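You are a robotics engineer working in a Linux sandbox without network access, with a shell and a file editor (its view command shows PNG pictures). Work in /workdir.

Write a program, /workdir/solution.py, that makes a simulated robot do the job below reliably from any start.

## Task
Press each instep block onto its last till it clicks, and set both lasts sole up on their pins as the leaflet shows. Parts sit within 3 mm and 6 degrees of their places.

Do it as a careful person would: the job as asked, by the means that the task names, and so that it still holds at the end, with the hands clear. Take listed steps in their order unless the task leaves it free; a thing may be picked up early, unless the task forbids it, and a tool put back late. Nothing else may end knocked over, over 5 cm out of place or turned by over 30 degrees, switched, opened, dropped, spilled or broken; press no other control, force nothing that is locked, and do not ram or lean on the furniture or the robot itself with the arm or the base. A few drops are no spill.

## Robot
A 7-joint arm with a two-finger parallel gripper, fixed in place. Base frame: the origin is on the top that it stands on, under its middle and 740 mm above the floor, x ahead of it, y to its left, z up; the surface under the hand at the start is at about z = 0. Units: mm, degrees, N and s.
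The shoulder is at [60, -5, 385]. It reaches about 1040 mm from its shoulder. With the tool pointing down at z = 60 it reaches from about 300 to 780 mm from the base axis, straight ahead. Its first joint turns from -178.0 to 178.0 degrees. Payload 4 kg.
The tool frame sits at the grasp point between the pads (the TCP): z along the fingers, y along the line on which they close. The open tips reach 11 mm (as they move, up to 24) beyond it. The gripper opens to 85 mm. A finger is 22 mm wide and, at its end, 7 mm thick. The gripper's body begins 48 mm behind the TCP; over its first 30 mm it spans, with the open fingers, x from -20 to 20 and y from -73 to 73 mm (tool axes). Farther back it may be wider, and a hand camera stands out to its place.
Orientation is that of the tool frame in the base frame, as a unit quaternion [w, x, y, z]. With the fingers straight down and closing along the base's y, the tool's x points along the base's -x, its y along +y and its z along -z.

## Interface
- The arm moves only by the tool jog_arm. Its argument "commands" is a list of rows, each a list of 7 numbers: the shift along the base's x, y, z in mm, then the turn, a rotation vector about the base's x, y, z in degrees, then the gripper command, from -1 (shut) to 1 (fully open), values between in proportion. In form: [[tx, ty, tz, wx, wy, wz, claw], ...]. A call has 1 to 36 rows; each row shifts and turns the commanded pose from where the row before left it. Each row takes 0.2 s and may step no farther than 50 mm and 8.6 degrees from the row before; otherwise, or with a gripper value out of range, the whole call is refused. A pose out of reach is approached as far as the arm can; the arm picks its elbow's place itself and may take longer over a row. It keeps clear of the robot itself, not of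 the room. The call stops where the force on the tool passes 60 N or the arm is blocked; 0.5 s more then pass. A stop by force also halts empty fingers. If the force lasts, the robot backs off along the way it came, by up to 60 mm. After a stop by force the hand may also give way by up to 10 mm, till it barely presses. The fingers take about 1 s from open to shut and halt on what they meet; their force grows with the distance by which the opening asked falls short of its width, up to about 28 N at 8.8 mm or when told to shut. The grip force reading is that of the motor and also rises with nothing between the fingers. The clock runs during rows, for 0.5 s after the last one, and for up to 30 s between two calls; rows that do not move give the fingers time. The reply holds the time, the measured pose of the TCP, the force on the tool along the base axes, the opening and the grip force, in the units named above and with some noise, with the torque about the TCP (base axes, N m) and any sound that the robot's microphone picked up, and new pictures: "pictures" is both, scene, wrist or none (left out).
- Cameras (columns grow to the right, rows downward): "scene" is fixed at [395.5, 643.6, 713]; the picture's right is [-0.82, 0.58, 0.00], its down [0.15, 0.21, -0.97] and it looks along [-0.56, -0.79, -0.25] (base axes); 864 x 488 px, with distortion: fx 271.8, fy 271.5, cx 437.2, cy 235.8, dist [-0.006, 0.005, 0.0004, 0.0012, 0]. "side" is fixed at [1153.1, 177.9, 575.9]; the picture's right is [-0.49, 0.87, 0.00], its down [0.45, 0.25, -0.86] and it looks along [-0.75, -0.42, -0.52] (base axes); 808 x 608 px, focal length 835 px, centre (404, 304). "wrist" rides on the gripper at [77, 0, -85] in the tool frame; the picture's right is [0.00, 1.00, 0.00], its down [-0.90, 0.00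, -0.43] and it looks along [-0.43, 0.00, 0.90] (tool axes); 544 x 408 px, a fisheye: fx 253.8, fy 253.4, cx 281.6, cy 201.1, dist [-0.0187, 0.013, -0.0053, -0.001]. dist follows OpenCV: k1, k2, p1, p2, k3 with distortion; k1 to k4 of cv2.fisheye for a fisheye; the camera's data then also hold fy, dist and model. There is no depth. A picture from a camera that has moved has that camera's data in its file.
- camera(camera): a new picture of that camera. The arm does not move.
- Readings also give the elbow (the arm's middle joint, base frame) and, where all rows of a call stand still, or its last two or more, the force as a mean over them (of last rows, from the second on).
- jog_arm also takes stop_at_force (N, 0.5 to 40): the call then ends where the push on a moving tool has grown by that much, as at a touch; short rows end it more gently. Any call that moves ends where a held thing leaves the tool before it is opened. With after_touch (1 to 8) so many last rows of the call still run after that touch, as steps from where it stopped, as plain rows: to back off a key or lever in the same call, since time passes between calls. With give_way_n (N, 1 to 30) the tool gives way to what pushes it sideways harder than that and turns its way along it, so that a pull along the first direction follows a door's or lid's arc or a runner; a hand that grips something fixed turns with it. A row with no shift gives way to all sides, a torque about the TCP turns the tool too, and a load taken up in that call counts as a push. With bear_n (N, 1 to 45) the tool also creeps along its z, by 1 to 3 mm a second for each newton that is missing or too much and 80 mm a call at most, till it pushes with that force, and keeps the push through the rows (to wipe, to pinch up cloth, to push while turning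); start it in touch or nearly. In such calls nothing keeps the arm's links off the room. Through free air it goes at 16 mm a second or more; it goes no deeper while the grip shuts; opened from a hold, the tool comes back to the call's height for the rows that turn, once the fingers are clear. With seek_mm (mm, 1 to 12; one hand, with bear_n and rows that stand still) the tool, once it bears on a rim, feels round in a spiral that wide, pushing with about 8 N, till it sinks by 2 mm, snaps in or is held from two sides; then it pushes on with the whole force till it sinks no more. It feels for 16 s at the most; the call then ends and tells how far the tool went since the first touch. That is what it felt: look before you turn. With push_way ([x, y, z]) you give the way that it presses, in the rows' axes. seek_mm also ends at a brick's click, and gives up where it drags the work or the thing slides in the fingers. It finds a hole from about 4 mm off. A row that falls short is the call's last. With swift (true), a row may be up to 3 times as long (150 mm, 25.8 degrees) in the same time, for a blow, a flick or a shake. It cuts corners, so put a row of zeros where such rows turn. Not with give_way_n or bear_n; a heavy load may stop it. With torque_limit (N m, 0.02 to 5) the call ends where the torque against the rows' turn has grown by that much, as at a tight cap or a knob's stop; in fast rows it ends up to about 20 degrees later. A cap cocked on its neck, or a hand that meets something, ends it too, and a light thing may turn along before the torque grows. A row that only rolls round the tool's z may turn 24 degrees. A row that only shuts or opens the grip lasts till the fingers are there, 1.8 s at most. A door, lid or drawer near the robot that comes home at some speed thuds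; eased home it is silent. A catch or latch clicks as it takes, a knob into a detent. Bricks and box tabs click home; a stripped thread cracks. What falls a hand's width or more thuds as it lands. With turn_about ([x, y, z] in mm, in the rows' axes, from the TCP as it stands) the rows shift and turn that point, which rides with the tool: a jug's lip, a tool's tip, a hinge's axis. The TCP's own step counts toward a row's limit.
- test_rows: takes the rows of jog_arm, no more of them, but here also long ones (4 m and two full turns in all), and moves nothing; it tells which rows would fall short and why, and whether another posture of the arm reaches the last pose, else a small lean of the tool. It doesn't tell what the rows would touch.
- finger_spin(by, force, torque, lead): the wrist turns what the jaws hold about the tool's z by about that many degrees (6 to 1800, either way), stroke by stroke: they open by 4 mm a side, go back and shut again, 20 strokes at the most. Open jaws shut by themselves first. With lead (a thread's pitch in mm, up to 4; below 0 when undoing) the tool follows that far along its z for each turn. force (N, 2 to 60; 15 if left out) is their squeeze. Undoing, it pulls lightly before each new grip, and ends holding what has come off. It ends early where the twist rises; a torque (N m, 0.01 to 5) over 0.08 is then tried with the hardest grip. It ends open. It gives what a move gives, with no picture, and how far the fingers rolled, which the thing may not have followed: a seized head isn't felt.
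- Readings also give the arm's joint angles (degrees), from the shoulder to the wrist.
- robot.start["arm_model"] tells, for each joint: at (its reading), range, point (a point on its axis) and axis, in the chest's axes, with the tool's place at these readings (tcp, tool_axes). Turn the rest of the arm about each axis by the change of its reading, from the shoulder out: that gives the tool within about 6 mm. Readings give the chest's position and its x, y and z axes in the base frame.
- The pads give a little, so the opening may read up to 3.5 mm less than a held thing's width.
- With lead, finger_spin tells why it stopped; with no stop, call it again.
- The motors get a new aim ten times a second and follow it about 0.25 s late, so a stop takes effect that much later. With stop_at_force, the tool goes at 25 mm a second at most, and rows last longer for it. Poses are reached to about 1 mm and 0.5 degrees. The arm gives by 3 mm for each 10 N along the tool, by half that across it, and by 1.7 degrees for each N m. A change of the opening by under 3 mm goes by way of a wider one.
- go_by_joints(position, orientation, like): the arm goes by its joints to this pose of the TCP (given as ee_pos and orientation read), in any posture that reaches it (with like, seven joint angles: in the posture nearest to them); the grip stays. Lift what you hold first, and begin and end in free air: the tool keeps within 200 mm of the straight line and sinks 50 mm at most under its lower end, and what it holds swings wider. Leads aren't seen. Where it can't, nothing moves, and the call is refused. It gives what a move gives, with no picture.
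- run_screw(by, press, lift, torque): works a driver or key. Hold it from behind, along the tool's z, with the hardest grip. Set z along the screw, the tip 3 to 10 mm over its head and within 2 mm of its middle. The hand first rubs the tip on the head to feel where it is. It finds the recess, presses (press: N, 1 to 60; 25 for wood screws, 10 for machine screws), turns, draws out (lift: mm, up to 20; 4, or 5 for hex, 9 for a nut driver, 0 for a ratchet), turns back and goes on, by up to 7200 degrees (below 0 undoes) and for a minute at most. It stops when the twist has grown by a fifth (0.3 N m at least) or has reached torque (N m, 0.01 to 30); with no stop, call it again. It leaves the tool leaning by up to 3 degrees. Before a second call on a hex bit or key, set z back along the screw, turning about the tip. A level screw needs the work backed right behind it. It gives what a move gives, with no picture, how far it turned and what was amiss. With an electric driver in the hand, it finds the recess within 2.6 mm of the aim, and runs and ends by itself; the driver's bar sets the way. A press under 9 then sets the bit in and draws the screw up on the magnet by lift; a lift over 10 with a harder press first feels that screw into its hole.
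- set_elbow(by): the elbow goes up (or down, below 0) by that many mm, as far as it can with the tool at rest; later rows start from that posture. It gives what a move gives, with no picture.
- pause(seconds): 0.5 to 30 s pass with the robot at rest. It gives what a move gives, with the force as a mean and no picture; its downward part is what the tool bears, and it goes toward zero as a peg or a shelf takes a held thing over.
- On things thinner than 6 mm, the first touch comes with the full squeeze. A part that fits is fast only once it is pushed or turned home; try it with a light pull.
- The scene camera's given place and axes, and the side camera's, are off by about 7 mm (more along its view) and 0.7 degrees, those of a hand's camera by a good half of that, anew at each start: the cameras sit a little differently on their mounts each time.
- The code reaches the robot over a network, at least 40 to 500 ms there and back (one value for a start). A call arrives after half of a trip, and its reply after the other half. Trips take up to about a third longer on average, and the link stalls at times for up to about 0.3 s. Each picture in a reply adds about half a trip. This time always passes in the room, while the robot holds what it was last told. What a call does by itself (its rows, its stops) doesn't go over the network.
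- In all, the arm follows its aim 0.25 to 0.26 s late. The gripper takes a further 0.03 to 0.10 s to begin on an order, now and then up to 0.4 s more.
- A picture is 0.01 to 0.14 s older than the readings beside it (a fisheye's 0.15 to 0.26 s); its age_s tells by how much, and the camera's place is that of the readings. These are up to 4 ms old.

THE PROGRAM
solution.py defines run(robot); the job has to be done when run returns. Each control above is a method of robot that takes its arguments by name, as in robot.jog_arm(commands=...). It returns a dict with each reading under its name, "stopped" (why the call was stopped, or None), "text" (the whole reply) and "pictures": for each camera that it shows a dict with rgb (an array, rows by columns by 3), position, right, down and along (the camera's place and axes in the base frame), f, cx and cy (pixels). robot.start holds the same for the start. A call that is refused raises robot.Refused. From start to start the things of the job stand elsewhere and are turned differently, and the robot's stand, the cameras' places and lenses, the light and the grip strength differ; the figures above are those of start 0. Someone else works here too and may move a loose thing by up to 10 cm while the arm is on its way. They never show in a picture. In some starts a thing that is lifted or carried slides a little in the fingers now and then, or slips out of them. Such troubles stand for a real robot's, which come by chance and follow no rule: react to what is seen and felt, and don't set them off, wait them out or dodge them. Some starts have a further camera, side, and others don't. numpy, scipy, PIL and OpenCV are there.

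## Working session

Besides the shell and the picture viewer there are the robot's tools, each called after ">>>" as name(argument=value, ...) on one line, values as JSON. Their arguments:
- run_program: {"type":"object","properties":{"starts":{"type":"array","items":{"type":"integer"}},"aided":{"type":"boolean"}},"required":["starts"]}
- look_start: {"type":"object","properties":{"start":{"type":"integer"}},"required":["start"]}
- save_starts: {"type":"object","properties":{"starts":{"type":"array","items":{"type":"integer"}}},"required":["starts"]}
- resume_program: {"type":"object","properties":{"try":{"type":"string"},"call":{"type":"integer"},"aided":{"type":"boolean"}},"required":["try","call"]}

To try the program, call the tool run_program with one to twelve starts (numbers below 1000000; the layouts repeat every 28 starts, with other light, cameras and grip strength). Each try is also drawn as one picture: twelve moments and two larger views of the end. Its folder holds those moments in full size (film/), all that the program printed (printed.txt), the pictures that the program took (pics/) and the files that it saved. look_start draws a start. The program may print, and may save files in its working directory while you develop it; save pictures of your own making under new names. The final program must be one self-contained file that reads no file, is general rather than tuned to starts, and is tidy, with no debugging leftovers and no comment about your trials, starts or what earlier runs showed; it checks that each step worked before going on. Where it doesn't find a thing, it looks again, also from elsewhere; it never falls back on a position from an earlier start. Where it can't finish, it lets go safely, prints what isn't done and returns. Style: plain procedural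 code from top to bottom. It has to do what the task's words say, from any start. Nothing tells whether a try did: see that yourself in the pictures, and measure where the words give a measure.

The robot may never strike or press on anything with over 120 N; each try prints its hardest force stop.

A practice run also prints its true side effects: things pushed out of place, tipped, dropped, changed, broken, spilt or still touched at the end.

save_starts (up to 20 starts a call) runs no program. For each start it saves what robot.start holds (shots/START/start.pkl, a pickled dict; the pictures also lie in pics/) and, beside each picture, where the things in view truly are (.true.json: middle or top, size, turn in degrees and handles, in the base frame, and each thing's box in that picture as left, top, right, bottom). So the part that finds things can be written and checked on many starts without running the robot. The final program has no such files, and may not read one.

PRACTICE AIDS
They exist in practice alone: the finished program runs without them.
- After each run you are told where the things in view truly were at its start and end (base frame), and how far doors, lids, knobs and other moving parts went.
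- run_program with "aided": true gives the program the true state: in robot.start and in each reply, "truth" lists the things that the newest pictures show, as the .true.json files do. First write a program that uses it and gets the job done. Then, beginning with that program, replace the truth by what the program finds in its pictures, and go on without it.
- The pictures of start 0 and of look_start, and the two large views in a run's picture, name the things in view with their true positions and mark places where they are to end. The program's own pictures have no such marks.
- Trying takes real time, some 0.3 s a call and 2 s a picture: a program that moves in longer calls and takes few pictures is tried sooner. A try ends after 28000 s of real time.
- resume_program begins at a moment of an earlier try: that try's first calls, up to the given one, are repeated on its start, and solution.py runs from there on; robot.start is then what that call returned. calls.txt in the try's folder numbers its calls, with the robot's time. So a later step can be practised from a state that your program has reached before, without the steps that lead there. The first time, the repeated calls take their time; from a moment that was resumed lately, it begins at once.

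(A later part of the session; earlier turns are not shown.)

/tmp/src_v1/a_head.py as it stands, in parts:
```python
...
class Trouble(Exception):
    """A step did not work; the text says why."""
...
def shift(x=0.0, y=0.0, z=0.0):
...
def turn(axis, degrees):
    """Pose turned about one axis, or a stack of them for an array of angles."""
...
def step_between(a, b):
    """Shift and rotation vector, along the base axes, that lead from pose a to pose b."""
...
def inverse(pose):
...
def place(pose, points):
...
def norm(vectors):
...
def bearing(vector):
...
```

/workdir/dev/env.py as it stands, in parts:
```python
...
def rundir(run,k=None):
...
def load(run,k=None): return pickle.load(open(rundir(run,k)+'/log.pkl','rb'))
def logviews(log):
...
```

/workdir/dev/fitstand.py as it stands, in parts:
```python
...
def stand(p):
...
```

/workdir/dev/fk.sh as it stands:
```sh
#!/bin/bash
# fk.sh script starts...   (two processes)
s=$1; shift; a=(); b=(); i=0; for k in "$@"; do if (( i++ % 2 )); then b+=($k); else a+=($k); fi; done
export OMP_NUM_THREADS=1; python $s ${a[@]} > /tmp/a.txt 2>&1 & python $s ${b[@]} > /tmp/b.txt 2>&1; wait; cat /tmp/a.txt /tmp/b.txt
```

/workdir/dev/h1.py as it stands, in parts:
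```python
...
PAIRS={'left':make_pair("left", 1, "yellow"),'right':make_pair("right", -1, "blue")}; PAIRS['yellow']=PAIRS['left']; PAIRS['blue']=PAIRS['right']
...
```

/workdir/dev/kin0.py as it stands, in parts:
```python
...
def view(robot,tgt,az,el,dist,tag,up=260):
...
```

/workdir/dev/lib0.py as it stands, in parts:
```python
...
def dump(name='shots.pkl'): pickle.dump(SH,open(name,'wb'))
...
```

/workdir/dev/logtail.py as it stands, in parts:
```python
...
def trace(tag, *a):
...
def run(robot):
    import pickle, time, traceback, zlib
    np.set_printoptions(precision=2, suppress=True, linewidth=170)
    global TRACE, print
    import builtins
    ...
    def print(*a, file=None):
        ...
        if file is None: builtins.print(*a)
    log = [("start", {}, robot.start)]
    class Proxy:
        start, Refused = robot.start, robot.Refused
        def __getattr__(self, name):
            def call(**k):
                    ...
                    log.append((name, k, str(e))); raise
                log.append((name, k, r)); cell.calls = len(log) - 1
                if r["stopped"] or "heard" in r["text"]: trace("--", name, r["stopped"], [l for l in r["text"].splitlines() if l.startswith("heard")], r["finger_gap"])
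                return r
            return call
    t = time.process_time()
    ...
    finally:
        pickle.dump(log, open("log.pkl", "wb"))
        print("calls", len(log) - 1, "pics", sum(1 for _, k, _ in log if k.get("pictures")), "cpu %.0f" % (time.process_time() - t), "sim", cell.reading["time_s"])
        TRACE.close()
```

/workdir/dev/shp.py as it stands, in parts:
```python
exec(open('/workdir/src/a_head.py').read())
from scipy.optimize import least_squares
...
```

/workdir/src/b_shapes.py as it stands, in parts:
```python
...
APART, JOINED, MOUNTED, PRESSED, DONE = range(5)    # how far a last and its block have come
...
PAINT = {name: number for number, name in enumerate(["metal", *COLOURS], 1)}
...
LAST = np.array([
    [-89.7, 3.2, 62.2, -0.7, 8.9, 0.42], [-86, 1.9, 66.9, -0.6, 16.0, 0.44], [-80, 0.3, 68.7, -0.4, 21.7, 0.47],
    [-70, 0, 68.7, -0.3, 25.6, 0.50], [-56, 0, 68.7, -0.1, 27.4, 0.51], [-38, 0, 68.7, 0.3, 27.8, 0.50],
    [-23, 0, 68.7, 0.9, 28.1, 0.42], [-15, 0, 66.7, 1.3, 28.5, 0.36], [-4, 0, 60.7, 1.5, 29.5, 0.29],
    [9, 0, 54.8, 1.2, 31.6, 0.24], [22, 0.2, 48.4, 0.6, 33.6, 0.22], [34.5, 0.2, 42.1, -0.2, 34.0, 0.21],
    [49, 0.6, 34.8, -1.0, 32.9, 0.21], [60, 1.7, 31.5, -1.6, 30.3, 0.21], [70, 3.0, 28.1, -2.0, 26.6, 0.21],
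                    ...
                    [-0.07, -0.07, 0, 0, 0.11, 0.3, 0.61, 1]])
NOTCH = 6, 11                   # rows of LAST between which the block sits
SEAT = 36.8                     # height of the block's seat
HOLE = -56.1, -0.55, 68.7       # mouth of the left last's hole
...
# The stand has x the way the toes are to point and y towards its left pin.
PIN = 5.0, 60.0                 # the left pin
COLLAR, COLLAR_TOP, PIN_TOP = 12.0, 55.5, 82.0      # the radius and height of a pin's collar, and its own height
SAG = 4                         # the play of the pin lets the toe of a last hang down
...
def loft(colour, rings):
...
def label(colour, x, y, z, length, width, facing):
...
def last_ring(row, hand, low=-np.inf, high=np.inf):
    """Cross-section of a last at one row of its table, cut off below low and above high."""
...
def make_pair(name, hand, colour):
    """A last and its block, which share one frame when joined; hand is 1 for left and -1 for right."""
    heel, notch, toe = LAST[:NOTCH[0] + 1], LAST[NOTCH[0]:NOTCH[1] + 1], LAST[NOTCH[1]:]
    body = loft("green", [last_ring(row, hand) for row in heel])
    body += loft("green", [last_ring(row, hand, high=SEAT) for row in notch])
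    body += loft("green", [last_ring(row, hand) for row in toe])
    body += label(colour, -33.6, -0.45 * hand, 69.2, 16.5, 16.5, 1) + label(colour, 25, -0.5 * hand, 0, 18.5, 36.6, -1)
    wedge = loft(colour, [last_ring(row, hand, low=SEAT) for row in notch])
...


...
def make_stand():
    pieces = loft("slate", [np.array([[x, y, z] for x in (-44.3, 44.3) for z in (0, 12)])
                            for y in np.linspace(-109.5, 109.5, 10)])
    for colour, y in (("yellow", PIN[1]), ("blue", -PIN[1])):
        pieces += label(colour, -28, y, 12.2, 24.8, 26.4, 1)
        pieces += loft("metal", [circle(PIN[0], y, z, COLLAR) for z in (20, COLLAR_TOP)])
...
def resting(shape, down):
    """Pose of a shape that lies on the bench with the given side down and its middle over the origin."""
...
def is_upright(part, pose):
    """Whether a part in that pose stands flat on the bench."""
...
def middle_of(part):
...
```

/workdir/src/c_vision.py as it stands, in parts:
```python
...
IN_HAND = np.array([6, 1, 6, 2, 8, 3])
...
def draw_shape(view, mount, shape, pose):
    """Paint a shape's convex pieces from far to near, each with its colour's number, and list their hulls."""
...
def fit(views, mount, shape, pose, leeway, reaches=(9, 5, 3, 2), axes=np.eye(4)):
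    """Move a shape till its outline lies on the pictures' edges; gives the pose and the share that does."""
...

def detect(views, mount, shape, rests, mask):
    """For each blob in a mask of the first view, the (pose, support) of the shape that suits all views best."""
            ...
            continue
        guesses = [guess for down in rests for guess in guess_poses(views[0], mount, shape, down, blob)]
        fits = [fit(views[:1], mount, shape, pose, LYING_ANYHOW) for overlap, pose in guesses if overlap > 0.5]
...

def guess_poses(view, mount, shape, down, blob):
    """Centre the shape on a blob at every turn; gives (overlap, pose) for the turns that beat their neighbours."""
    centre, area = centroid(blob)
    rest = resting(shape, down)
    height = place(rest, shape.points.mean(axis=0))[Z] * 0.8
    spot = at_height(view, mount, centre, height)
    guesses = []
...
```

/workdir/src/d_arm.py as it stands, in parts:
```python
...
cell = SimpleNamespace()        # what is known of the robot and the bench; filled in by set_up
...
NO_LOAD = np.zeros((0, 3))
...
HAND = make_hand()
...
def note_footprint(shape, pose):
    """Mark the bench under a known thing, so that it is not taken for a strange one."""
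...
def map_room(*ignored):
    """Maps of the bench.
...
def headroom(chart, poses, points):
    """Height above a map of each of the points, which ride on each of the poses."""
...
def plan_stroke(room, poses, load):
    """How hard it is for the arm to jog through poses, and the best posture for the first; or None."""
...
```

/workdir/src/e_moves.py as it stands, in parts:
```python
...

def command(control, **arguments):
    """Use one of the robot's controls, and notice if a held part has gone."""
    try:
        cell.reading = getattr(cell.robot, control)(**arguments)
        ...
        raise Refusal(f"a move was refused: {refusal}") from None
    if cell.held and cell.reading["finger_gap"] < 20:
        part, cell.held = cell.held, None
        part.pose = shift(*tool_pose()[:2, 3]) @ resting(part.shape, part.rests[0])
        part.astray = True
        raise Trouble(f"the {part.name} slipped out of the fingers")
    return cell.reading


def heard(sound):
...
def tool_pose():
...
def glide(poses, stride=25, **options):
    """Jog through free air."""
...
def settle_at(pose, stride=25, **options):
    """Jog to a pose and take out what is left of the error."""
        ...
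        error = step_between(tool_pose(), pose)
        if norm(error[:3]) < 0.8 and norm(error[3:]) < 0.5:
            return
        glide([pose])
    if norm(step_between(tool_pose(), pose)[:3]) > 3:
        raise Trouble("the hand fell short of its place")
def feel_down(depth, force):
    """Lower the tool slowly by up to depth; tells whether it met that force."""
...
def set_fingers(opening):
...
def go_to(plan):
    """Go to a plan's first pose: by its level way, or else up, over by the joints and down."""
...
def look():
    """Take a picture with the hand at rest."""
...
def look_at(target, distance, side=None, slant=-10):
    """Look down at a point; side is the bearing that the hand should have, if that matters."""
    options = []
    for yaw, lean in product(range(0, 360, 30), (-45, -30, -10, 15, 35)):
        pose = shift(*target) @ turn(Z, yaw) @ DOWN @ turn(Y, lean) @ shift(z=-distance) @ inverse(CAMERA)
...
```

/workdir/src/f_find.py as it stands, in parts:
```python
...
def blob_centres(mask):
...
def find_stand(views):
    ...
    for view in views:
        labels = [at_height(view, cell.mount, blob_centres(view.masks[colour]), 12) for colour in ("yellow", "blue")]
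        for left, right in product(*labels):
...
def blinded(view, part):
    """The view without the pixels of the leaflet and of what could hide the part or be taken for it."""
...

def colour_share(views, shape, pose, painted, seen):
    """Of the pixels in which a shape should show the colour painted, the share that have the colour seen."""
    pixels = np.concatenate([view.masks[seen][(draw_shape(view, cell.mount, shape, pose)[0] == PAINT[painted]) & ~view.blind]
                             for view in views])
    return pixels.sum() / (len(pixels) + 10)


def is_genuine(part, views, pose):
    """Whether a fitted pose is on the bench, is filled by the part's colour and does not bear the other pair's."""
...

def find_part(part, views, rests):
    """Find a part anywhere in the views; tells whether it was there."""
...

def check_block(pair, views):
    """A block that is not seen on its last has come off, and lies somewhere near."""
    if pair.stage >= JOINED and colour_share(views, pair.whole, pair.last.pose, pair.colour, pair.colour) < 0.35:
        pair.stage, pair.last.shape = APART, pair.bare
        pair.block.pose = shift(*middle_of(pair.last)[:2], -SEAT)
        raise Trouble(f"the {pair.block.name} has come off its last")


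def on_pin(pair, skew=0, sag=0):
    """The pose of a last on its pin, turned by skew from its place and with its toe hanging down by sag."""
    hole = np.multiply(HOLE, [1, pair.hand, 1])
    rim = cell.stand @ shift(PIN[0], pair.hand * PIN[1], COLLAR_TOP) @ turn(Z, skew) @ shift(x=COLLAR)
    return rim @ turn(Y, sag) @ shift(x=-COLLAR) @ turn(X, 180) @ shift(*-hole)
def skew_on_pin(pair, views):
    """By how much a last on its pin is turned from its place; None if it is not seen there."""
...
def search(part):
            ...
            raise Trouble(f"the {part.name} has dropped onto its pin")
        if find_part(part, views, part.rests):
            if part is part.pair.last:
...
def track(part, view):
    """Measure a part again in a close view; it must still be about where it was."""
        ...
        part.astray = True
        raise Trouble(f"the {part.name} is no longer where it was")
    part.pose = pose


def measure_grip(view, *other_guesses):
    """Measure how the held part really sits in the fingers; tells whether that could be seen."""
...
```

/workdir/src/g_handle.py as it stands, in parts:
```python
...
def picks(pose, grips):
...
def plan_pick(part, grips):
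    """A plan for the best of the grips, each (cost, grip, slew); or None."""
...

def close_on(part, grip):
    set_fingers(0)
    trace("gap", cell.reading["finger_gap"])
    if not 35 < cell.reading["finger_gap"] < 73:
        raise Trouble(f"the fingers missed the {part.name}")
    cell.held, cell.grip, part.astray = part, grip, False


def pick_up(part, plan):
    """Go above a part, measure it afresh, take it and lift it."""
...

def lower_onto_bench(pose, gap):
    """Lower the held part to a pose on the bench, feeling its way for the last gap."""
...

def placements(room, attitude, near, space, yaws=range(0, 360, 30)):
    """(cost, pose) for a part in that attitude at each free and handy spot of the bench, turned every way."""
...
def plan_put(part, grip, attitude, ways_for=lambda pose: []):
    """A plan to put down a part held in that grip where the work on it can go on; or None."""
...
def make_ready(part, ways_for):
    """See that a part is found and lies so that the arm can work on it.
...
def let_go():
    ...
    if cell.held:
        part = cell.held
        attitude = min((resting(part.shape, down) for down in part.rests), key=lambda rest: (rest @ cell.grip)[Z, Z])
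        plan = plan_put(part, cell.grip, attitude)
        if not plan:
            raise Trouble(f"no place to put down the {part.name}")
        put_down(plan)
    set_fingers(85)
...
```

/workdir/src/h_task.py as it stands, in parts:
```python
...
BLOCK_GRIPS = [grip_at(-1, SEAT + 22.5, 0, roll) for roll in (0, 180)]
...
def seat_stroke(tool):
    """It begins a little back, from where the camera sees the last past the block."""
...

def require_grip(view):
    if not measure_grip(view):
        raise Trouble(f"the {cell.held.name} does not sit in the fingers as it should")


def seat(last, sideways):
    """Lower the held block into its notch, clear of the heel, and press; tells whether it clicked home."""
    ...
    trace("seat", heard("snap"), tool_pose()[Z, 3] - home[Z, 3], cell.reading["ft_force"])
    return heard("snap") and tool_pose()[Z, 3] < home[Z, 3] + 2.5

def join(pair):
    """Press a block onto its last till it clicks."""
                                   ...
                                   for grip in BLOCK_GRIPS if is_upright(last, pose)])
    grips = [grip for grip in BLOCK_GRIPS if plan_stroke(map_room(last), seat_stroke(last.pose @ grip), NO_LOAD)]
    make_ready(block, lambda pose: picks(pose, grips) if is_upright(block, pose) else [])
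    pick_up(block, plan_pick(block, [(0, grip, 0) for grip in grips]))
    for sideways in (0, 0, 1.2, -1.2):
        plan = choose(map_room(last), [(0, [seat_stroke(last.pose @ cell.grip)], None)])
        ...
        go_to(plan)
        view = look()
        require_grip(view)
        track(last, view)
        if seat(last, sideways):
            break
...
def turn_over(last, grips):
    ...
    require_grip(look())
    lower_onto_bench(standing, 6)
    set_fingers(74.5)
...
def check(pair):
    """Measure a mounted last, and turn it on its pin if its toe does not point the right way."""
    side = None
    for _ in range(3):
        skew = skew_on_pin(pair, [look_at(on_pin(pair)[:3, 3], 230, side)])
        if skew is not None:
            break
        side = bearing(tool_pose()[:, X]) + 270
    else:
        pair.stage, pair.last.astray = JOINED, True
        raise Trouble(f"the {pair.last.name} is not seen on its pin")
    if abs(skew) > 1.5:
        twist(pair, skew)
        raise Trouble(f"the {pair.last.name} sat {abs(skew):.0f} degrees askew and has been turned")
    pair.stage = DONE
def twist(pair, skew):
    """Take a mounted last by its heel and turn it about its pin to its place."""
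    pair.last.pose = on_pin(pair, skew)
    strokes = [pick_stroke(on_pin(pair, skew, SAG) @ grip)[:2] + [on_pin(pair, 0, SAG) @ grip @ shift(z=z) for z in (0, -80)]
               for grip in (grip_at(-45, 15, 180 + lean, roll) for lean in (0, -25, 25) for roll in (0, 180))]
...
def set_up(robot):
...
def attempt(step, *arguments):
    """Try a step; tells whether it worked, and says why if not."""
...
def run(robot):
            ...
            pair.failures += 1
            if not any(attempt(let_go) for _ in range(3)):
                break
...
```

```bash
cd /workdir; python - <<'E'
import re
p='src/b_shapes.py'; s=open(p).read()
import glob
for p in glob.glob('src/*.py'):
    s=open(p).read()
    old='''    heel, notch, toe = LAST[:NOTCH[0] + 1], LAST[NOTCH[0]:NOTCH[1] + 1], LAST[NOTCH[1]:]
    body = loft("green", [last_ring(row, hand) for row in heel])
    body += loft("green", [last_ring(row, hand, high=SEAT) for row in notch])
    body += loft("green", [last_ring(row, hand) for row in toe])
'''
    new='''    heel, cone, notch, toe = LAST[:6], LAST[5:7], LAST[6:12], LAST[11:]
    body = loft("green", [last_ring(row, hand) for row in heel])
    body += loft("green", [last_ring(row, hand, low=SEAT) for row in cone])
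    body += loft("green", [last_ring(row, hand, high=SEAT) for row in [cone[0], *notch]])
    body += loft("green", [last_ring(row, hand) for row in toe])
'''
    if old in s:
        s=s.replace(old,new).replace("NOTCH = 6, 11                   # rows of LAST between which the block sits\n",""); open(p,'w').write(s); print(p)
E
grep -n NOTCH src/*.py
cat > dev/h2.py <<'E'
exec(open('/workdir/dev/h1.py').read().split("if __name__")[0])
SL=[shift(x,0,z)@turn(Y,t) for x,z,t in product(range(-16,17,8),range(-40,9,8),range(-48,49,8))]
def merit(view,mount,shape,pose,cols):
    canvas=draw_shape(view,mount,shape,pose)[0]; canvas[view.blind]=0
    return sum(w*(2*np.count_nonzero(view.masks[c][canvas==PAINT[c]])-np.count_nonzero(canvas==PAINT[c])) for c,w in cols)
def fill(view,mount,shape,pose,c):
    m=view.masks[c][(draw_shape(view,mount,shape,pose)[0]==PAINT[c])&~view.blind]; return m.sum()/(len(m)+10)
for i,s in enumerate([s for s in S if 'last' in s['name']]):
    if i%2!=int(sys.argv[1]): continue
    p=PAIRS[s['name'].split()[0]]; blk='block' in s['name']; v,m,sh=s['view'],s['mount'],s['shape']
    cols=[(p.colour,1)] if blk else [('green',1),(p.colour,1)]
    G=[s['tool']@inverse(s['grip']@d) for d in SL]; sc=np.array([merit(v,m,sh,g,cols) for g in G])
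    F=[fit([v],m,sh,g,IN_HAND,(16,8,4,3,2),s['tool']) for g in [s['tool']@inverse(s['grip']),*[G[j] for j in np.argsort(-sc)[:6]]]]
    def err(pose):
        if not s['truth']: return -1
        mid=[5.7,1.1*p.hand,52.6] if blk else [0,0,34.3]; return norm(place(pose,mid)-s['truth'][0]['centre'])
    print(s['k'],s['call'],'fill %.2f'%fill(v,m,sh,F[0][0],'green'),' '.join('%.2f/%.2f/%-4.1f'%(f[1],merit(v,m,sh,f[0],cols)/sc.max(),err(f[0])) for f in F))
E
dev/fk.sh dev/h2.py 0 1 | sort -n -k1 -k2
```

```text
src/b_shapes.py
1 115 fill 0.94 0.57/1.12/2.0  0.88/1.14/1.2  0.88/1.14/1.2  0.88/1.14/1.2  0.88/1.14/1.2  0.88/1.14/1.2  0.88/1.14/1.2 
1 158 fill 0.88 0.63/1.18/1.2  0.63/1.18/1.2  0.62/1.18/1.2  0.63/1.18/1.2  0.63/1.19/1.3  0.63/1.18/1.3  0.64/1.18/1.2 
1 171 fill 0.95 0.59/1.08/0.6  0.61/1.08/0.5  0.38/1.02/19.6 0.36/1.08/1.8  0.29/1.02/18.2 0.60/1.08/0.5  0.47/0.70/15.9
1 207 fill 0.87 0.45/1.06/1.3  0.18/1.07/27.9 0.15/1.12/32.2 0.24/1.17/46.1 0.45/1.06/1.3  0.15/1.03/35.3 0.13/1.04/25.9
1 263 fill 0.97 0.73/1.01/1.3  0.73/1.01/1.3  0.72/1.01/1.3  0.73/1.01/1.3  0.73/1.01/1.3  0.73/1.01/1.3  0.72/1.01/1.3 
1 311 fill 0.88 0.54/1.26/0.7  0.54/1.26/0.7  0.58/1.25/0.5  0.53/1.26/0.7  0.53/1.26/0.7  0.54/1.26/0.7  0.54/1.26/0.6 
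1 341 fill 0.96 0.68/0.99/1.4  0.68/0.99/1.4  0.68/1.00/1.4  0.68/0.99/1.4  0.68/0.99/1.4  0.68/0.99/1.4  0.68/0.99/1.4 
1 408 fill 0.98 0.76/1.01/1.1  0.76/1.01/1.1  0.77/1.01/1.0  0.75/1.01/1.1  0.77/1.01/1.1  0.76/1.01/1.0  0.76/1.01/1.0 
1 437 fill 0.87 0.59/1.21/1.4  0.59/1.21/1.4  0.59/1.21/1.4  0.59/1.21/1.4  0.58/1.21/1.4  0.59/1.21/1.5  0.59/1.22/1.3 
1 485 fill 0.99 0.78/1.00/0.7  0.78/1.00/0.7  0.78/1.00/0.7  0.78/1.00/0.7  0.78/1.00/0.7  0.78/1.00/0.7  0.78/1.00/0.7 
1 511 fill 0.96 0.65/1.04/1.4  0.65/1.04/1.4  0.66/1.04/1.4  0.62/1.04/1.2  0.66/1.04/1.4  0.64/1.04/1.4  0.60/1.04/1.2 
1 532 fill 0.86 0.44/1.08/1.6  0.44/1.08/1.6  0.34/1.03/8.6  0.26/0.93/42.0 0.34/1.03/8.7  0.17/0.90/47.7 0.21/0.95/54.9
1 534 fill 0.88 0.67/1.11/1.1  0.67/1.11/1.1  0.67/1.11/1.2  0.66/1.11/1.1  0.65/1.11/1.2  0.66/1.11/1.2  0.66/1.11/1.1 
1 553 fill 0.87 0.37/1.20/1.0  0.31/1.08/9.6  0.15/0.98/36.2 0.37/1.20/1.0  0.19/0.93/49.4 0.29/0.93/36.9 0.15/0.98/36.1
1 566 fill 0.95 0.55/1.04/0.9  0.25/0.98/22.2 0.55/1.04/0.9  0.53/1.04/0.9  0.04/0.99/5.0  0.09/0.97/19.0 0.10/0.98/20.5
1 573 fill 0.78 0.04/0.72/10.1 0.61/1.03/1.0  0.61/1.03/1.0  0.61/1.03/1.0  0.51/1.03/1.2  0.61/1.03/1.0  0.62/1.03/1.0 
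1 575 fill 0.84 0.04/0.78/2.9  0.66/1.04/0.6  0.66/1.04/0.6  0.66/1.04/0.6  0.64/1.04/0.6  0.66/1.04/0.6  0.66/1.04/0.6 
1 598 fill 0.99 0.67/1.17/0.7  0.67/1.17/0.7  0.67/1.17/0.7  0.66/1.17/0.7  0.67/1.17/0.7  0.67/1.17/0.7  0.67/1.17/0.7 
2 84 fill 0.96 0.82/1.04/1.5  0.82/1.04/1.5  0.81/1.04/1.6  0.82/1.04/1.6  0.82/1.04/1.6  0.83/1.04/1.6  0.82/1.04/1.6 
2 159 fill 0.87 0.59/1.27/0.9  0.59/1.27/0.9  0.60/1.27/0.9  0.61/1.27/1.0  0.61/1.27/1.0  0.60/1.27/1.0  0.60/1.27/0.9 
2 170 fill 0.97 0.66/1.07/1.0  0.66/1.07/1.0  0.64/1.07/1.0  0.65/1.07/1.0  0.15/0.89/19.8 0.23/0.94/19.0 0.64/1.07/1.0 
2 190 fill 0.86 0.54/1.23/0.7  0.25/1.01/35.9 0.32/0.98/38.2 0.54/1.23/0.8  0.54/1.23/0.6  0.54/1.23/0.7  0.54/1.23/0.7 
2 204 fill 0.97 0.49/1.04/0.6  0.49/1.04/0.6  0.48/1.04/0.7  0.45/0.93/17.9 0.58/0.92/20.8 0.27/1.03/2.0  0.06/0.88/9.1 
3 41 fill 0.97 0.74/1.09/0.6  0.87/1.10/0.7  0.87/1.10/0.7  0.87/1.10/0.7  0.87/1.10/0.7  0.87/1.09/0.7  0.87/1.10/0.7 
3 130 fill 0.87 0.51/1.23/1.5  0.51/1.23/1.4  0.38/1.21/3.2  0.50/1.23/1.2  0.33/1.15/9.8  0.23/0.97/26.0 0.54/1.22/2.3 
3 154 fill 0.88 0.61/1.04/2.0  0.61/1.04/2.0  0.63/1.04/2.1  0.60/1.04/2.0  0.62/1.04/2.0  0.61/1.04/2.2  0.61/1.04/2.1 
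3 188 fill 0.94 0.23/1.17/23.5 0.43/1.72/8.3  0.52/2.12/7.0  0.13/1.12/9.4  0.24/1.36/19.8 0.49/1.06/5.4  0.46/2.04/6.0 
3 190 fill 0.56 0.00/0.10/40.2 0.69/1.80/0.9  0.84/1.82/1.0  0.83/1.82/1.0  0.81/1.82/1.0  0.80/1.82/1.0  0.53/1.72/1.3 
3 197 fill 0.56 0.00/0.10/40.6 0.81/1.79/1.7  0.65/1.78/1.6  0.67/1.78/1.7  0.84/1.80/1.7  0.75/1.79/1.6  0.55/1.75/1.8 
4 37 fill 0.95 0.71/1.07/1.2  0.71/1.07/1.2  0.70/1.07/1.3  0.70/1.07/1.2  0.71/1.07/1.2  0.38/0.93/13.7 0.66/1.07/1.5 
4 172 fill 0.89 0.59/1.08/1.7  0.59/1.08/1.7  0.63/1.08/2.5  0.57/1.08/1.6  0.63/1.08/2.5  0.16/0.86/17.3 0.62/1.08/2.5 
4 204 fill 0.88 0.53/1.20/2.1  0.53/1.20/2.1  0.54/1.21/1.3  0.29/0.91/44.7 0.18/0.91/43.5 0.29/0.91/44.7 0.15/0.91/37.8
4 217 fill 0.93 0.63/1.09/0.5  0.61/1.09/0.5  0.63/1.09/0.5  0.31/1.02/25.5 0.24/0.92/23.0 0.63/1.09/0.5  0.12/1.00/13.1
4 240 fill 0.98 0.75/1.02/0.6  0.75/1.02/0.6  0.76/1.02/0.6  0.75/1.02/0.6  0.75/1.02/0.6  0.75/1.02/0.7  0.76/1.02/0.6 
4 264 fill 0.53 0.07/0.03/95.7 0.11/1.07/51.5 0.11/1.03/49.7 0.05/0.89/67.1 0.06/0.90/62.3 0.08/1.10/56.0 0.05/1.02/62.4
4 266 fill 0.62 0.21/0.47/14.7 0.75/1.12/1.7  0.76/1.12/1.7  0.74/1.12/1.7  0.75/1.12/1.7  0.75/1.12/1.7  0.76/1.12/1.7 
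4 284 fill 0.90 0.63/1.10/1.8  0.63/1.10/1.8  0.63/1.10/2.4  0.61/1.10/1.6  0.63/1.10/2.4  0.63/1.10/2.4  0.25/0.94/12.6
4 297 fill 0.93 0.64/1.05/1.1  0.64/1.05/1.0  0.49/1.05/0.8  0.65/1.05/1.0  0.28/0.93/27.7 0.25/0.92/26.5 0.64/1.05/1.1 
```

```bash
cd /workdir; cp -r src dev/src_029; python - <<'E'
def sub(p,old,new):
    s=open(p).read(); assert s.count(old)==1,(p,old,s.count(old)); open(p,'w').write(s.replace(old,new))
# --- colour helpers and block check
sub('src/f_find.py','''def colour_share(views, shape, pose, painted, seen):
    """Of the pixels in which a shape should show the colour painted, the share that have the colour seen."""
    pixels = np.concatenate([view.masks[seen][(draw_shape(view, cell.mount, shape, pose)[0] == PAINT[painted]) & ~view.blind]
                             for view in views])
    return pixels.sum() / (len(pixels) + 10)
''','''def due(view, shape, pose, colour):
    """The pixels in which a shape should show a colour."""
    return (draw_shape(view, cell.mount, shape, pose)[0] == PAINT[colour]) & ~view.blind


def colour_share(views, shape, pose, painted, seen):
    """Of the pixels in which a shape should show the colour painted, the share that have the colour seen."""
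    pixels = np.concatenate([view.masks[seen][due(view, shape, pose, painted)] for view in views])
    return pixels.sum() / (len(pixels) + 10)
''')
sub('src/f_find.py','''def check_block(pair, views):
    """A block that is not seen on its last has come off, and lies somewhere near."""
    if pair.stage >= JOINED and colour_share(views, pair.whole, pair.last.pose, pair.colour, pair.colour) < 0.35:
        pair.stage, pair.last.shape = APART, pair.bare
        pair.block.pose = shift(*middle_of(pair.last)[:2], -SEAT)
        raise Trouble(f"the {pair.block.name} has come off its last")
''','''def check_block(pair, views):
    """Make sure that a joined last still has its block; tells whether the views show enough to be sure."""
    pose, colour = pair.last.pose, pair.colour
    pixels = np.concatenate([view.masks[colour][due(view, pair.whole, pose, colour) & ~due(view, pair.bare, pose, colour)]
                             for view in (blinded(view, pair.last) for view in views)])
    trace("block", colour, pair.stage, len(pixels), pixels.sum() / (len(pixels) + 1e-9))
    if pair.stage >= JOINED and len(pixels) > 200 and pixels.mean() < 0.2:
        pair.stage, pair.last.shape = APART, pair.bare
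        lose(pair.block, middle_of(pair.last))
        raise Trouble(f"the {pair.block.name} has come off its last")
    return len(pixels) > 200
''')
sub('src/f_find.py','''        raise Trouble(f"the {part.name} is no longer where it was")
    part.pose = pose
''','''        raise Trouble(f"the {part.name} is no longer where it was")
    part.pose = pose
    if part.shape is part.pair.whole:
        check_block(part.pair, [view])
''')
s=open('src/f_find.py').read(); i=s.index('def measure_grip')
open('src/f_find.py','w').write(s[:i]+'''def overlap(view, part, pose):
    """Pixels that have the colours which a part in that pose would show, less those that have not."""
    canvas = draw_shape(view, cell.mount, part.shape, pose)[0] * ~view.blind
    return sum(2 * np.count_nonzero(view.masks[colour][canvas == PAINT[colour]]) - np.count_nonzero(canvas == PAINT[colour])
               for colour in {part.colour, part.pair.colour})


def measure_grip(view, *other_guesses):
    """Measure how the held part really sits in the fingers; tells whether that could be seen."""
    part, tool = cell.held, tool_pose()

    def refine(guess):
        return fit([view], cell.mount, part.shape, guess, IN_HAND, (16, 8, 4, 3, 2), tool)

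    fits = [refine(tool @ inverse(grip)) for grip in (cell.grip, *other_guesses)]
    if max(support for _, support in fits) < 0.6:
        slides = [tool @ inverse(cell.grip @ shift(x, 0, z) @ turn(Y, tilt))
                  for x, z, tilt in product(range(-16, 17, 8), range(-40, 9, 8), range(-48, 49, 8))]
        fits += map(refine, sorted(slides, key=lambda pose: overlap(view, part, pose))[-6:])
    pose, support = max(fits, key=lambda item: item[1] * overlap(view, part, item[0]) ** 3)
    seen = support > 0.33 and colour_share([view], part.shape, pose, part.colour, part.colour) > 0.7
    trace("grip", part, pose, support, step_between(cell.grip, inverse(pose) @ tool), len(fits), seen)
    if seen:
        cell.grip = inverse(pose) @ tool
    return seen


def require_grip(view):
    """Measure the grip, and give up a part that has slid far in the fingers."""
    before = cell.grip
    seen = measure_grip(view)
    slide = step_between(before, cell.grip)
    if not seen or norm(slide[:3]) > 16 or norm(slide[3:]) > 20:
        raise Trouble(f"the {cell.held.name} does not sit in the fingers as it should")


''')
sub('src/h_task.py','''def require_grip(view):
    if not measure_grip(view):
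        raise Trouble(f"the {cell.held.name} does not sit in the fingers as it should")


''','')
# --- command: slips and pops
sub('src/e_moves.py','''def command(control, **arguments):
    """Use one of the robot's controls, and notice if a held part has gone."""
''','''def lose(part, near):
    part.pose, part.astray = shift(*near[:2]) @ resting(part.shape, part.rests[0]), True


def command(control, **arguments):
    """Use one of the robot's controls, and notice if a held part has gone or has come apart."""
''')
sub('src/e_moves.py','''    if cell.held and cell.reading["finger_gap"] < 20:
        part, cell.held = cell.held, None
        part.pose = shift(*tool_pose()[:2, 3]) @ resting(part.shape, part.rests[0])
        part.astray = True
        raise Trouble(f"the {part.name} slipped out of the fingers")
    return cell.reading
''','''    part, gap, here = cell.held, cell.reading["finger_gap"], cell.reading["ee_pos"]
    if part and part.shape is part.pair.whole and heard("pop"):
        part.pair.stage, part.shape = APART, part.pair.bare
        lose(part, here)
        lose(part.pair.block, here)
        cell.held = None if gap < 20 else part.pair.block if gap < 52 else part
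        raise Trouble(f"the {part.pair.block.name} popped off its last")
    if part and gap < 20:
        cell.held = None
        lose(part, here)
        raise Trouble(f"the {part.name} slipped out of the fingers")
    return cell.reading
''')
sub('src/e_moves.py','''        if norm(error[:3]) < 0.8 and norm(error[3:]) < 0.5:
            return
        glide([pose])
''','''        if norm(error[:3]) < 0.8 and norm(error[3:]) < 0.5 or norm(cell.reading["ft_force"]) > 10:
            break
        glide([pose])
''')
# --- picking and putting
sub('src/g_handle.py','''    close_on(part, grip)
    glide([lifted], 10)
    if slew:
        measure_grip(look(), inverse(part.pose) @ tool)
''','''    close_on(part, grip)
    gap = cell.reading["finger_gap"]
    glide([lifted], 10)
    if slew:
        measure_grip(look(), inverse(part.pose) @ tool)
    elif abs(cell.reading["finger_gap"] - gap) > 3:
        require_grip(look())
''')
s=open('src/g_handle.py').read(); i=s.index('def lower_onto_bench'); j=s.index('def placements')
open('src/g_handle.py','w').write(s[:i]+'''def lower_onto_bench(pose):
    """Lower the held part to a pose on the bench, feeling its way at the end."""
    tool = pose @ cell.grip
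    settle_at(shift(z=6 - min(place(tool, HAND)[:, Z].min(), 0)) @ tool, 10, stop_at_force=10)
    if not feel_down(18, 4):
        raise Trouble(f"the {cell.held.name} did not touch the bench")
    trace("touch", tool_pose()[Z, 3] - tool[Z, 3])
    cell.held.pose, cell.held.astray, cell.held = pose, True, None


def release():
    set_fingers(85)
    glide([tool_pose() @ shift(z=-80)], 8)


def set_down_here():
    """Lower a held part, however it sits in the fingers, till it touches, and let it go."""
    if cell.held:
        glide([shift(z=15) @ tool_pose()], 10)
        feel_down(tool_pose()[Z, 3], 4)
        lose(cell.held, tool_pose()[:3, 3])
        cell.held = None
    release()


def put_down(plan):
    part, pose = cell.held, plan.tag
    go_to(plan)
    if not measure_grip(look()):
        set_down_here()
        return
    lower_onto_bench(pose)
    release()
    part.astray = not is_upright(part, pose)


'''+s[j:])
sub('src/g_handle.py','''        part = cell.held
        attitude = min((resting(part.shape, down) for down in part.rests), key=lambda rest: (rest @ cell.grip)[Z, Z])
        plan = plan_put(part, cell.grip, attitude)
''','''        part = cell.held
        measure_grip(look())
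        attitude = min((resting(part.shape, down) for down in part.rests), key=lambda rest: (rest @ cell.grip)[Z, Z])
        lift = shift(z=max(0, -place(attitude @ cell.grip, HAND)[:, Z].min()))
        plan = plan_put(part, cell.grip, lift @ attitude)
''')
sub('src/h_task.py','lower_onto_bench(standing, 6)','lower_onto_bench(standing)')
sub('src/h_task.py','''    grips = [grip for grip in BLOCK_GRIPS if plan_stroke(map_room(last), seat_stroke(last.pose @ grip), NO_LOAD)]
    make_ready(block, lambda pose: picks(pose, grips) if is_upright(block, pose) else [])
    pick_up(block, plan_pick(block, [(0, grip, 0) for grip in grips]))
''','''    seats = [plan_stroke(map_room(last), seat_stroke(last.pose @ grip), NO_LOAD) for grip in BLOCK_GRIPS]
    grips = [(seat[0], grip, 0) for seat, grip in zip(seats, BLOCK_GRIPS) if seat]
    make_ready(block, lambda pose: picks(pose, [grip for _, grip, _ in grips]) if is_upright(block, pose) else [])
    pick_up(block, plan_pick(block, grips))
''')
sub('src/h_task.py','''    view = look()
    track(last, view)
    check_block(pair, [view])
''','''    track(last, look())
''')
sub('src/h_task.py','''    """Measure a mounted last, and turn it on its pin if its toe does not point the right way."""
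    side = None
    for _ in range(3):
        skew = skew_on_pin(pair, [look_at(on_pin(pair)[:3, 3], 230, side)])
        if skew is not None:
            break
        side = bearing(tool_pose()[:, X]) + 270
    else:
        pair.stage, pair.last.astray = JOINED, True
        raise Trouble(f"the {pair.last.name} is not seen on its pin")
''','''    """See that a mounted last has its block, and turn it on its pin if its toe does not point the right way."""
    last, outside = pair.last, bearing(cell.stand[:, X]) - 90 * pair.hand
    views = [look_at(on_pin(pair)[:3, 3], 230, outside)]
    for side in (0, 30, -30, 180):
        views.append(look_at(place(on_pin(pair), last.shape.middle), 220, outside + side, -55))
        skew = skew_on_pin(pair, views)
        if skew is not None:
            last.pose = on_pin(pair, skew, SAG)
            if check_block(pair, views):
                break
    else:
        pair.stage, last.astray = JOINED, True
        raise Trouble(f"the {last.name} is not seen on its pin")
''')
sub('src/h_task.py','''        raise Trouble(f"the {pair.last.name} sat {abs(skew):.0f}''','''        raise Trouble(f"the {last.name} sat {abs(skew):.0f}''')
sub('src/h_task.py','''    pair.last.pose = on_pin(pair, skew)
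    strokes''','''    strokes''')
sub('src/h_task.py','''            if not any(attempt(let_go) for _ in range(3)):''','''            if not any(attempt(step) for step in (let_go, let_go, set_down_here)):''')
sub('src/e_moves.py','(-45, -30, -10, 15, 35)','(-55, -45, -30, -10, 15, 35)')
E
cat > dev/logtail.py.new <<'E'
E
rm dev/logtail.py.new; grep -n "check_block" src/*.py
```

```text
src/f_find.py:129:def check_block(pair, views):
src/f_find.py:176:                check_block(part.pair, views)
src/f_find.py:193:        check_block(part.pair, [view])
src/h_task.py:159:            if check_block(pair, views):
```

```bash
cd /workdir; python - <<'E'
exec(open('/workdir/dev/env.py').read())
log=load(29,4)
for i in (142,258,275,284,297,320):
    print(i,[(t['name'],t['centre'],t['yaw'],t['tilt']) for t in log[i][2]['truth'] if 'left' in t['name'] or 'yellow' in t['name']])
for i,(n,k,r) in enumerate(log):
    if not isinstance(r,str) and 'heard' in r['text']: print(i,[l for l in r['text'].splitlines() if l.startswith('heard')])
E
python dev/calls.py 29 4 104 112 | cut -c1-200; python dev/calls.py 29 1 59 67 | cut -c1-200
```

```text
142 [('left last', [290.0, 289.0, 34.0], -90.0, 0), ('yellow instep block', [297.0, 290.0, 53.0], -90.0, 0)]
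258 [('left last', [298.0, 279.0, 34.0], -31.0, 0), ('yellow instep block', [301.0, 286.0, 53.0], -30.0, 0)]
275 [('left last', [284.0, 290.0, 34.0], -88.0, 0), ('yellow instep block', [295.0, 291.0, 55.0], -90.0, 5)]
284 [('left last', [336.0, 289.0, 129.0], -150.0, 90), ('yellow instep block', [327.0, 306.0, 136.0], -150.0, 90)]
297 [('left last', [461.0, -12.0, 136.0], 136.0, 180), ('yellow instep block', [158.0, 470.0, 4.0], -143.0, 153)]
320 [('left last', [459.0, -16.0, 87.0], 135.0, 176), ('yellow instep block', [158.0, 470.0, 4.0], -143.0, 153)]
110 ['heard: snap']
139 ['heard: snap']
263 ['heard: pop']
104 jog 6 [ 0.5  0.5 35.2]  pos [427.5, 133.8, 56.3] F [0.6, 0.9, -0.5] T [-0.02, 0.0, 0.0] gap 48.0  t 245.9
105 jog 27 [ 229.8 -342.6   73. ]  pos [656.1, -209.5, 129.9] F [-0.5, 0.6, 0.6] T [-0.02, 0.01, 0.01] gap 48.0  t 252.1
106 jog 2 [0. 0. 0.]  pos [656.1, -209.5, 130.0] F [0.5, -0.1, -0.4] T [0.04, -0.01, 0.03] gap 48.0  t 253.2
107 jog 4 [ 29.7  23.4 -30.3]  pos [687.1, -185.7, 100.4] F [-0.6, 0.6, 0.4] T [-0.01, -0.03, 0.03] gap 48.0  t 255.7
108 jog 9 [  1.8   1.9 -28.7] 8 pos [687.8, -183.7, 70.0] F [0.1, -0.3, -0.6] T [0.01, -0.03, -0.01] gap 48.0  t 258.9
109 jog 3 [ 1.1 -0.1  1.7] 8 pos [688.9, -184.2, 72.1] F [0.7, 0.2, -1.2] T [0.0, 0.02, 0.0] gap 48.0  t 260.1
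110 jog 9 [  0.   0. -16.] 12 pos [689.0, -184.1, 59.1] F [1.4, 1.2, 2.6] T [-0.12, -0.07, 0.0] gap 48.0  t 262.5
111 jog 7 [0. 0. 0.]  pos [688.7, -184.2, 57.7] F [-0.4, 0.2, 0.1] T [0.01, -0.02, -0.01] gap 70.1  t 264.9
112 jog 10 [ 0.  0. 80.]  pos [688.9, -184.3, 137.3] F [0.6, 0.4, -0.3] T [0.02, 0.01, -0.01] gap 70.1  t 267.6
59 jog 2 [0. 0. 0.]  pos [486.5, 213.1, 129.0] F [0.1, 0.2, 0.3] T [0.03, -0.05, -0.03] gap 47.7  t 155.9
60 jog 4 [ 33.8 -12.1 -29.2]  pos [521.3, 201.7, 100.2] F [-0.5, 0.3, -0.5] T [-0.03, 0.0, 0.01] gap 47.7  t 157.8
61 jog 9 [  2.6  -2.1 -28.4] 8 pos [524.6, 199.5, 70.9] F [-0.3, 0.3, -0.3] T [-0.01, -0.02, -0.03] gap 47.7  t 160.5
62 jog 3 [-0.7  0.1  0.9] 8 pos [524.1, 199.6, 72.7] F [0.3, 0.5, 0.6] T [0.04, -0.03, 0.0] gap 47.7  t 161.9
63 jog 3 [-0.2  0.  -0.9]  pos [522.9, 200.8, 71.2] F [-1.2, -0.7, -0.1] T [0.01, 0.0, 0.02] gap 47.7  t 163.3
64 jog 3 [ 1.  -1.2  0.6]  pos [524.0, 198.3, 72.4] F [-0.4, -0.6, -0.8] T [-0.01, -0.03, 0.0] gap 47.7  t 164.8
65 jog 3 [-0.1  1.3 -0.6]  pos [524.0, 199.2, 72.4] F [1.1, 0.9, -0.2] T [0.0, 0.0, 0.01] gap 47.7  t 166.2
66 jog 9 [  0.   0. -16.] 12 pos [524.3, 199.9, 59.6] F [0.7, 0.3, 5.9] T [-0.2, 0.13, -0.01] gap 47.7  t 168.7
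67 jog 7 [0. 0. 0.]  pos [524.3, 199.9, 59.6] F [0.9, 0.3, 0.1] T [0.01, 0.01, 0.0] gap 70.5  t 171.8
```

```bash
cd /workdir; python - <<'E'
def sub(p,old,new):
    s=open(p).read(); assert s.count(old)==1,(p,old,s.count(old)); open(p,'w').write(s.replace(old,new))
sub('src/h_task.py','''    return heard("snap") and tool_pose()[Z, 3] < home[Z, 3] + 2.5''','''    return heard("snap")''')
sub('src/h_task.py','''for _, grip, _ in grips]) if is_upright(block, pose) else [])''','''for _, grip, _ in grips]) if pose[Z, Z] > 0.985 else [])''')
# dev tail: keep the state at each call, for replays and resumes
sub('dev/logtail.py','''                log.append((name, k, r)); cell.calls = len(log) - 1
''','''                log.append((name, k, r)); cell.calls = len(log) - 1
                states[cell.calls] = dict(mount=cell.mount, stand=cell.stand, leaflet=cell.leaflet, grip=cell.grip, claw=cell.claw, held=cell.held and cell.held.name,
                    parts=[(p.pose, p.astray) for p in cell.parts], stages=[p.stage for p in cell.pairs])
''')
sub('dev/logtail.py','''    log = [("start", {}, robot.start)]
''','''    log = [("start", {}, robot.start)]; states = {}
''')
sub('dev/logtail.py','''        pickle.dump(log, open("log.pkl", "wb"))
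''','''        pickle.dump(log, open("log.pkl", "wb")); pickle.dump((states, cell.wood), open("states.pkl", "wb"))
''')
E
cat >> dev/env.py <<'E'
def restore(run,k,call):
    """cell as the program had it at that call"""
    log=load(run,k); set_up(SimpleNamespace(start=log[0][2])); S,cell.wood=pickle.load(open(rundir(run,k)+'/states.pkl','rb')); s=S[call]
    cell.reading=log[call][2]; cell.calls=call
    for key in ('mount','stand','leaflet','grip','claw'): setattr(cell,key,s[key])
    for p,(pose,astray) in zip(cell.parts,s['parts']):
        p.pose,p.astray=pose,astray
        if p.name==s['held']: cell.held=p
    for p,st in zip(cell.pairs,s['stages']): p.stage=st; p.last.shape=p.whole if st>=JOINED else p.bare
    return log
E
cat > dev/n1.py <<'E'
exec(open('/workdir/dev/env.py').read())
TRACE=sys.stdout
log=load(29,4); set_up(SimpleNamespace(start=log[0][2])); old=pickle.load(open('dev/cell4.pkl','rb'))
for key in ("stand", "leaflet", "mount", "wood"): setattr(cell, key, old[key])
V={v.call:v for v in logviews(log)}; print(list(V))
pair=cell.pairs[0]
for calls in ([249,254],[186,191],[275]):
    vs=[V[min(V,key=lambda c:abs(c-k))] for k in calls]; cell.reading=vs[-1].reply
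    pair=cell.pairs[calls[0]==186]
    t=[t for t in cell.reading['truth'] if t['name']==pair.last.name][0]
    pair.last.pose=shift(*t['centre'][:2])@turn(Z,t['yaw']+90); pair.last.astray=False
    print([v.call for v in vs],find_part(pair.block,vs,pair.block.rests))
    if not pair.block.astray:
        print(step_between(pair.last.pose,pair.block.pose), bool(plan_pick(pair.block,[(0,g,0) for g in BLOCK_GRIPS])))
pair=cell.pairs[0]; ok=0
for yaw in range(0,360,20):
    pair.last.pose=shift(300+yaw/77,280+yaw/50)@turn(Z,yaw); pair.block.pose=pair.last.pose@shift(4,0,2)
    room=map_room(pair.block); print(yaw,headroom(room.tight,pair.block.pose@BLOCK_GRIPS[0],HAND).min().round(1),end='; ')
E
OMP_NUM_THREADS=1 python dev/n1.py
```

```text
[1, 3, 7, 10, 13, 20, 23, 26, 30, 37, 51, 66, 75, 78, 82, 92, 95, 98, 106, 113, 116, 119, 123, 132, 142, 149, 164, 172, 186, 191, 195, 204, 217, 224, 227, 231, 240, 249, 254, 258, 264, 266, 275, 284, 297, 320, 323]
    0 cand yellow block 0.55 [295. 282.  20.] err [ -5.7  -3.9 -33.1] yaw 0.9 tilt 167.5/0
[249, 254] False
    0 cand blue block 0.40 [ 499. -359.   16.] err [-30.5 -50.1 -37.3] yaw -173.2 tilt 30.9/0
    0 cand blue block 0.43 [ 533. -308.    6.] err [  3.    0.8 -47.3] yaw -172.1 tilt 132.8/0
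[186, 191] False
[275] False
0 5.5; 20 5.5; 40 5.5; 60 5.5; 80 5.5; 100 5.5; 120 5.5; 140 5.5; 160 5.5; 180 5.5; 200 5.5; 220 5.5; 240 5.5; 260 5.5; 280 5.5; 300 5.5; 320 5.5; 340 5.5; 
```

```bash
cd /workdir; python - <<'E'
def sub(p,old,new):
    s=open(p).read(); assert s.count(old)==1,(p,old,s.count(old)); open(p,'w').write(s.replace(old,new))
sub('src/c_vision.py','def detect(views, mount, shape, rests, mask):','def detect(views, mount, shape, attitudes, mask):')
sub('src/c_vision.py','[guess for down in rests for guess in guess_poses(views[0], mount, shape, down, blob)]','[guess for rest in attitudes for guess in guess_poses(views[0], mount, shape, rest, blob)]')
sub('src/c_vision.py','def guess_poses(view, mount, shape, down, blob):','def guess_poses(view, mount, shape, rest, blob):')
sub('src/c_vision.py','''    rest = resting(shape, down)
    height = place(rest, shape.points.mean(axis=0))[Z] * 0.8
''','''    height = np.percentile(place(rest, shape.points)[:, Z], 45)
''')
s=open('src/f_find.py').read(); i=s.index('def find_part'); j=s.index('def check_block')
open('src/f_find.py','w').write(s[:i]+'''def find_part(part, views, rests, floors=(0,)):
    """Find a part anywhere in the views, resting at one of the heights; tells whether it was there."""
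    views, best, found = [blinded(view, part) for view in views], 0.6, None
    for floor, (k, view) in product(floors, enumerate(views)):
        mask = view.masks[part.colour] | view.masks[part.pair.colour]
        attitudes = [shift(z=floor) @ resting(part.shape, down) for down in rests]
        for pose, support in detect([view, *views[:k], *views[k + 1:]], cell.mount, part.shape, attitudes, mask):
            trace("cand", part, pose, support)
            if support > best and is_genuine(part, views, pose):
                best, found = support, pose
        if best > 0.75:
            break
    if found is not None:
        part.pose, part.astray = found, False
        note_footprint(part.shape, found)
    return found is not None


'''+s[j:])
sub('src/f_find.py','find_part(part, views, part.rests):','find_part(part, views, part.rests, (0, PLATE, SEAT)):')
sub('src/b_shapes.py' if 'PIN = 5.0' in open('src/b_shapes.py').read() else 'src/a_head.py','''PIN = 5.0, 60.0                 # the left pin
''','''PLATE = 12.0                    # the height of its plate
PIN = 5.0, 60.0                 # the left pin
''')
import glob
for p in glob.glob('src/*.py'):
    s=open(p).read()
    s=s.replace('for z in (0, 12)])','for z in (0, PLATE)])').replace('label(colour, -28, y, 12.2,','label(colour, -28, y, PLATE + 0.2,').replace('blob_centres(view.masks[colour]), 12)','blob_centres(view.masks[colour]), PLATE)')
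    open(p,'w').write(s)
E
sed -i 's/find_part(pair.block,vs,pair.block.rests)/find_part(pair.block,vs,pair.block.rests,(0,12,SEAT))/' dev/n1.py; time OMP_NUM_THREADS=1 python dev/n1.py; cat dev/t5.py
```

```text
[1, 3, 7, 10, 13, 20, 23, 26, 30, 37, 51, 66, 75, 78, 82, 92, 95, 98, 106, 113, 116, 119, 123, 132, 142, 149, 164, 172, 186, 191, 195, 204, 217, 224, 227, 231, 240, 249, 254, 258, 264, 266, 275, 284, 297, 320, 323]
    0 cand yellow block 0.55 [295. 282.  20.] err [ -5.9  -3.8 -33. ] yaw 1.1 tilt 166.9/0
    0 cand yellow block 0.57 [296. 282.  19.] err [ -4.8  -4.5 -33.4] yaw 0.6 tilt 171.5/0
    0 cand yellow block 0.57 [296. 282.  21.] err [ -5.1  -4.3 -32.2] yaw 0.9 tilt 169.7/0
    0 cand yellow block 0.98 [301. 285.  54.] err [-0.2 -0.6  1.1] yaw -1.2 tilt 1.5/0
[249, 254] True
[ 0.56  2.29  1.42  1.47  0.24 -0.17] True
    0 cand blue block 0.40 [ 499. -359.   16.] err [-30.6 -50.3 -37.5] yaw -173.2 tilt 30.9/0
    0 cand blue block 0.43 [ 533. -308.    6.] err [  3.4   0.8 -47.2] yaw -172.3 tilt 133.8/0
    0 cand blue block 0.64 [ 531. -309.   21.] err [  0.4   0.4 -32.3] yaw 1.2 tilt 175.5/0
    0 cand blue block 0.64 [ 531. -308.   21.] err [  0.9   0.9 -31.7] yaw 2.1 tilt 176.2/0
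    0 cand blue block 0.98 [ 530. -308.   54.] err [0.1 0.6 0.8] yaw 0.1 tilt 0.6/0
[186, 191] True
[ 0.81  0.64  1.2  -0.5  -0.4   0.09] True
    0 cand yellow block 0.85 [294. 291.  57.] err [-0.6  0.5  2.1] yaw -0.2 tilt 5.8/5
[275] True
[10.05  0.57  4.16  0.27 -5.77 -2.22] True
0 5.5; 20 5.5; 40 5.5; 60 5.5; 80 5.5; 100 5.5; 120 5.5; 140 5.5; 160 5.5; 180 5.5; 200 5.5; 220 5.5; 240 5.5; 260 5.5; 280 5.5; 300 5.5; 320 5.5; 340 5.5; exec(open('/workdir/dev/env.py').read())
trace=lambda *a:0
for k in map(int,sys.argv[1:]):
    log=surveylog(k); set_up(Replay(log)); V=logviews(log); S=find_stand(V); cell.verbose=False
    cell.mount=calibrate(V,S[:3,3]); cell.stand,s=fit(V,cell.mount,STAND,S,LYING_FLAT,(14,7,3,2))
    cell.leaflet=find_leaflet(V); T=truth(k); t0=time.time()
    for v in V: note_wood(v); T.update({t['name']:t for t in v.reply['truth']})
    note_footprint(STAND,cell.stand); note_footprint(LEAFLET,cell.leaflet)
    t=T['last leaflet']; out='%2d %.2f %.2f leaf %s %.0f'%(k,s,bearing(cell.stand[:,0]),place(inverse(cell.leaflet),t['centre'])[:2].round(),wrap(t['yaw']+90-bearing(cell.leaflet[:,0])))
    for part in cell.parts:
        t=T[part.name.replace('block','instep block')]
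        if find_part(part,V[::-1],part.rests[:1]): out+=' | %s %.1f'%(place(inverse(part.pose),t['centre'])[:2].round(1),wrap(t['yaw']+90-bearing(part.pose[:,0])))
        else: out+=' | MISSING'
    print(out,'%.1fs'%(time.time()-t0),flush=True)
    cell.robot=None; cell.reading={kk:v for kk,v in cell.reading.items() if kk!='pictures'}
    pickle.dump(vars(cell),open(f'/workdir/dev/cell{k}.pkl','wb'))
real	0m12.303s
user	0m12.042s
sys	0m1.452s
```

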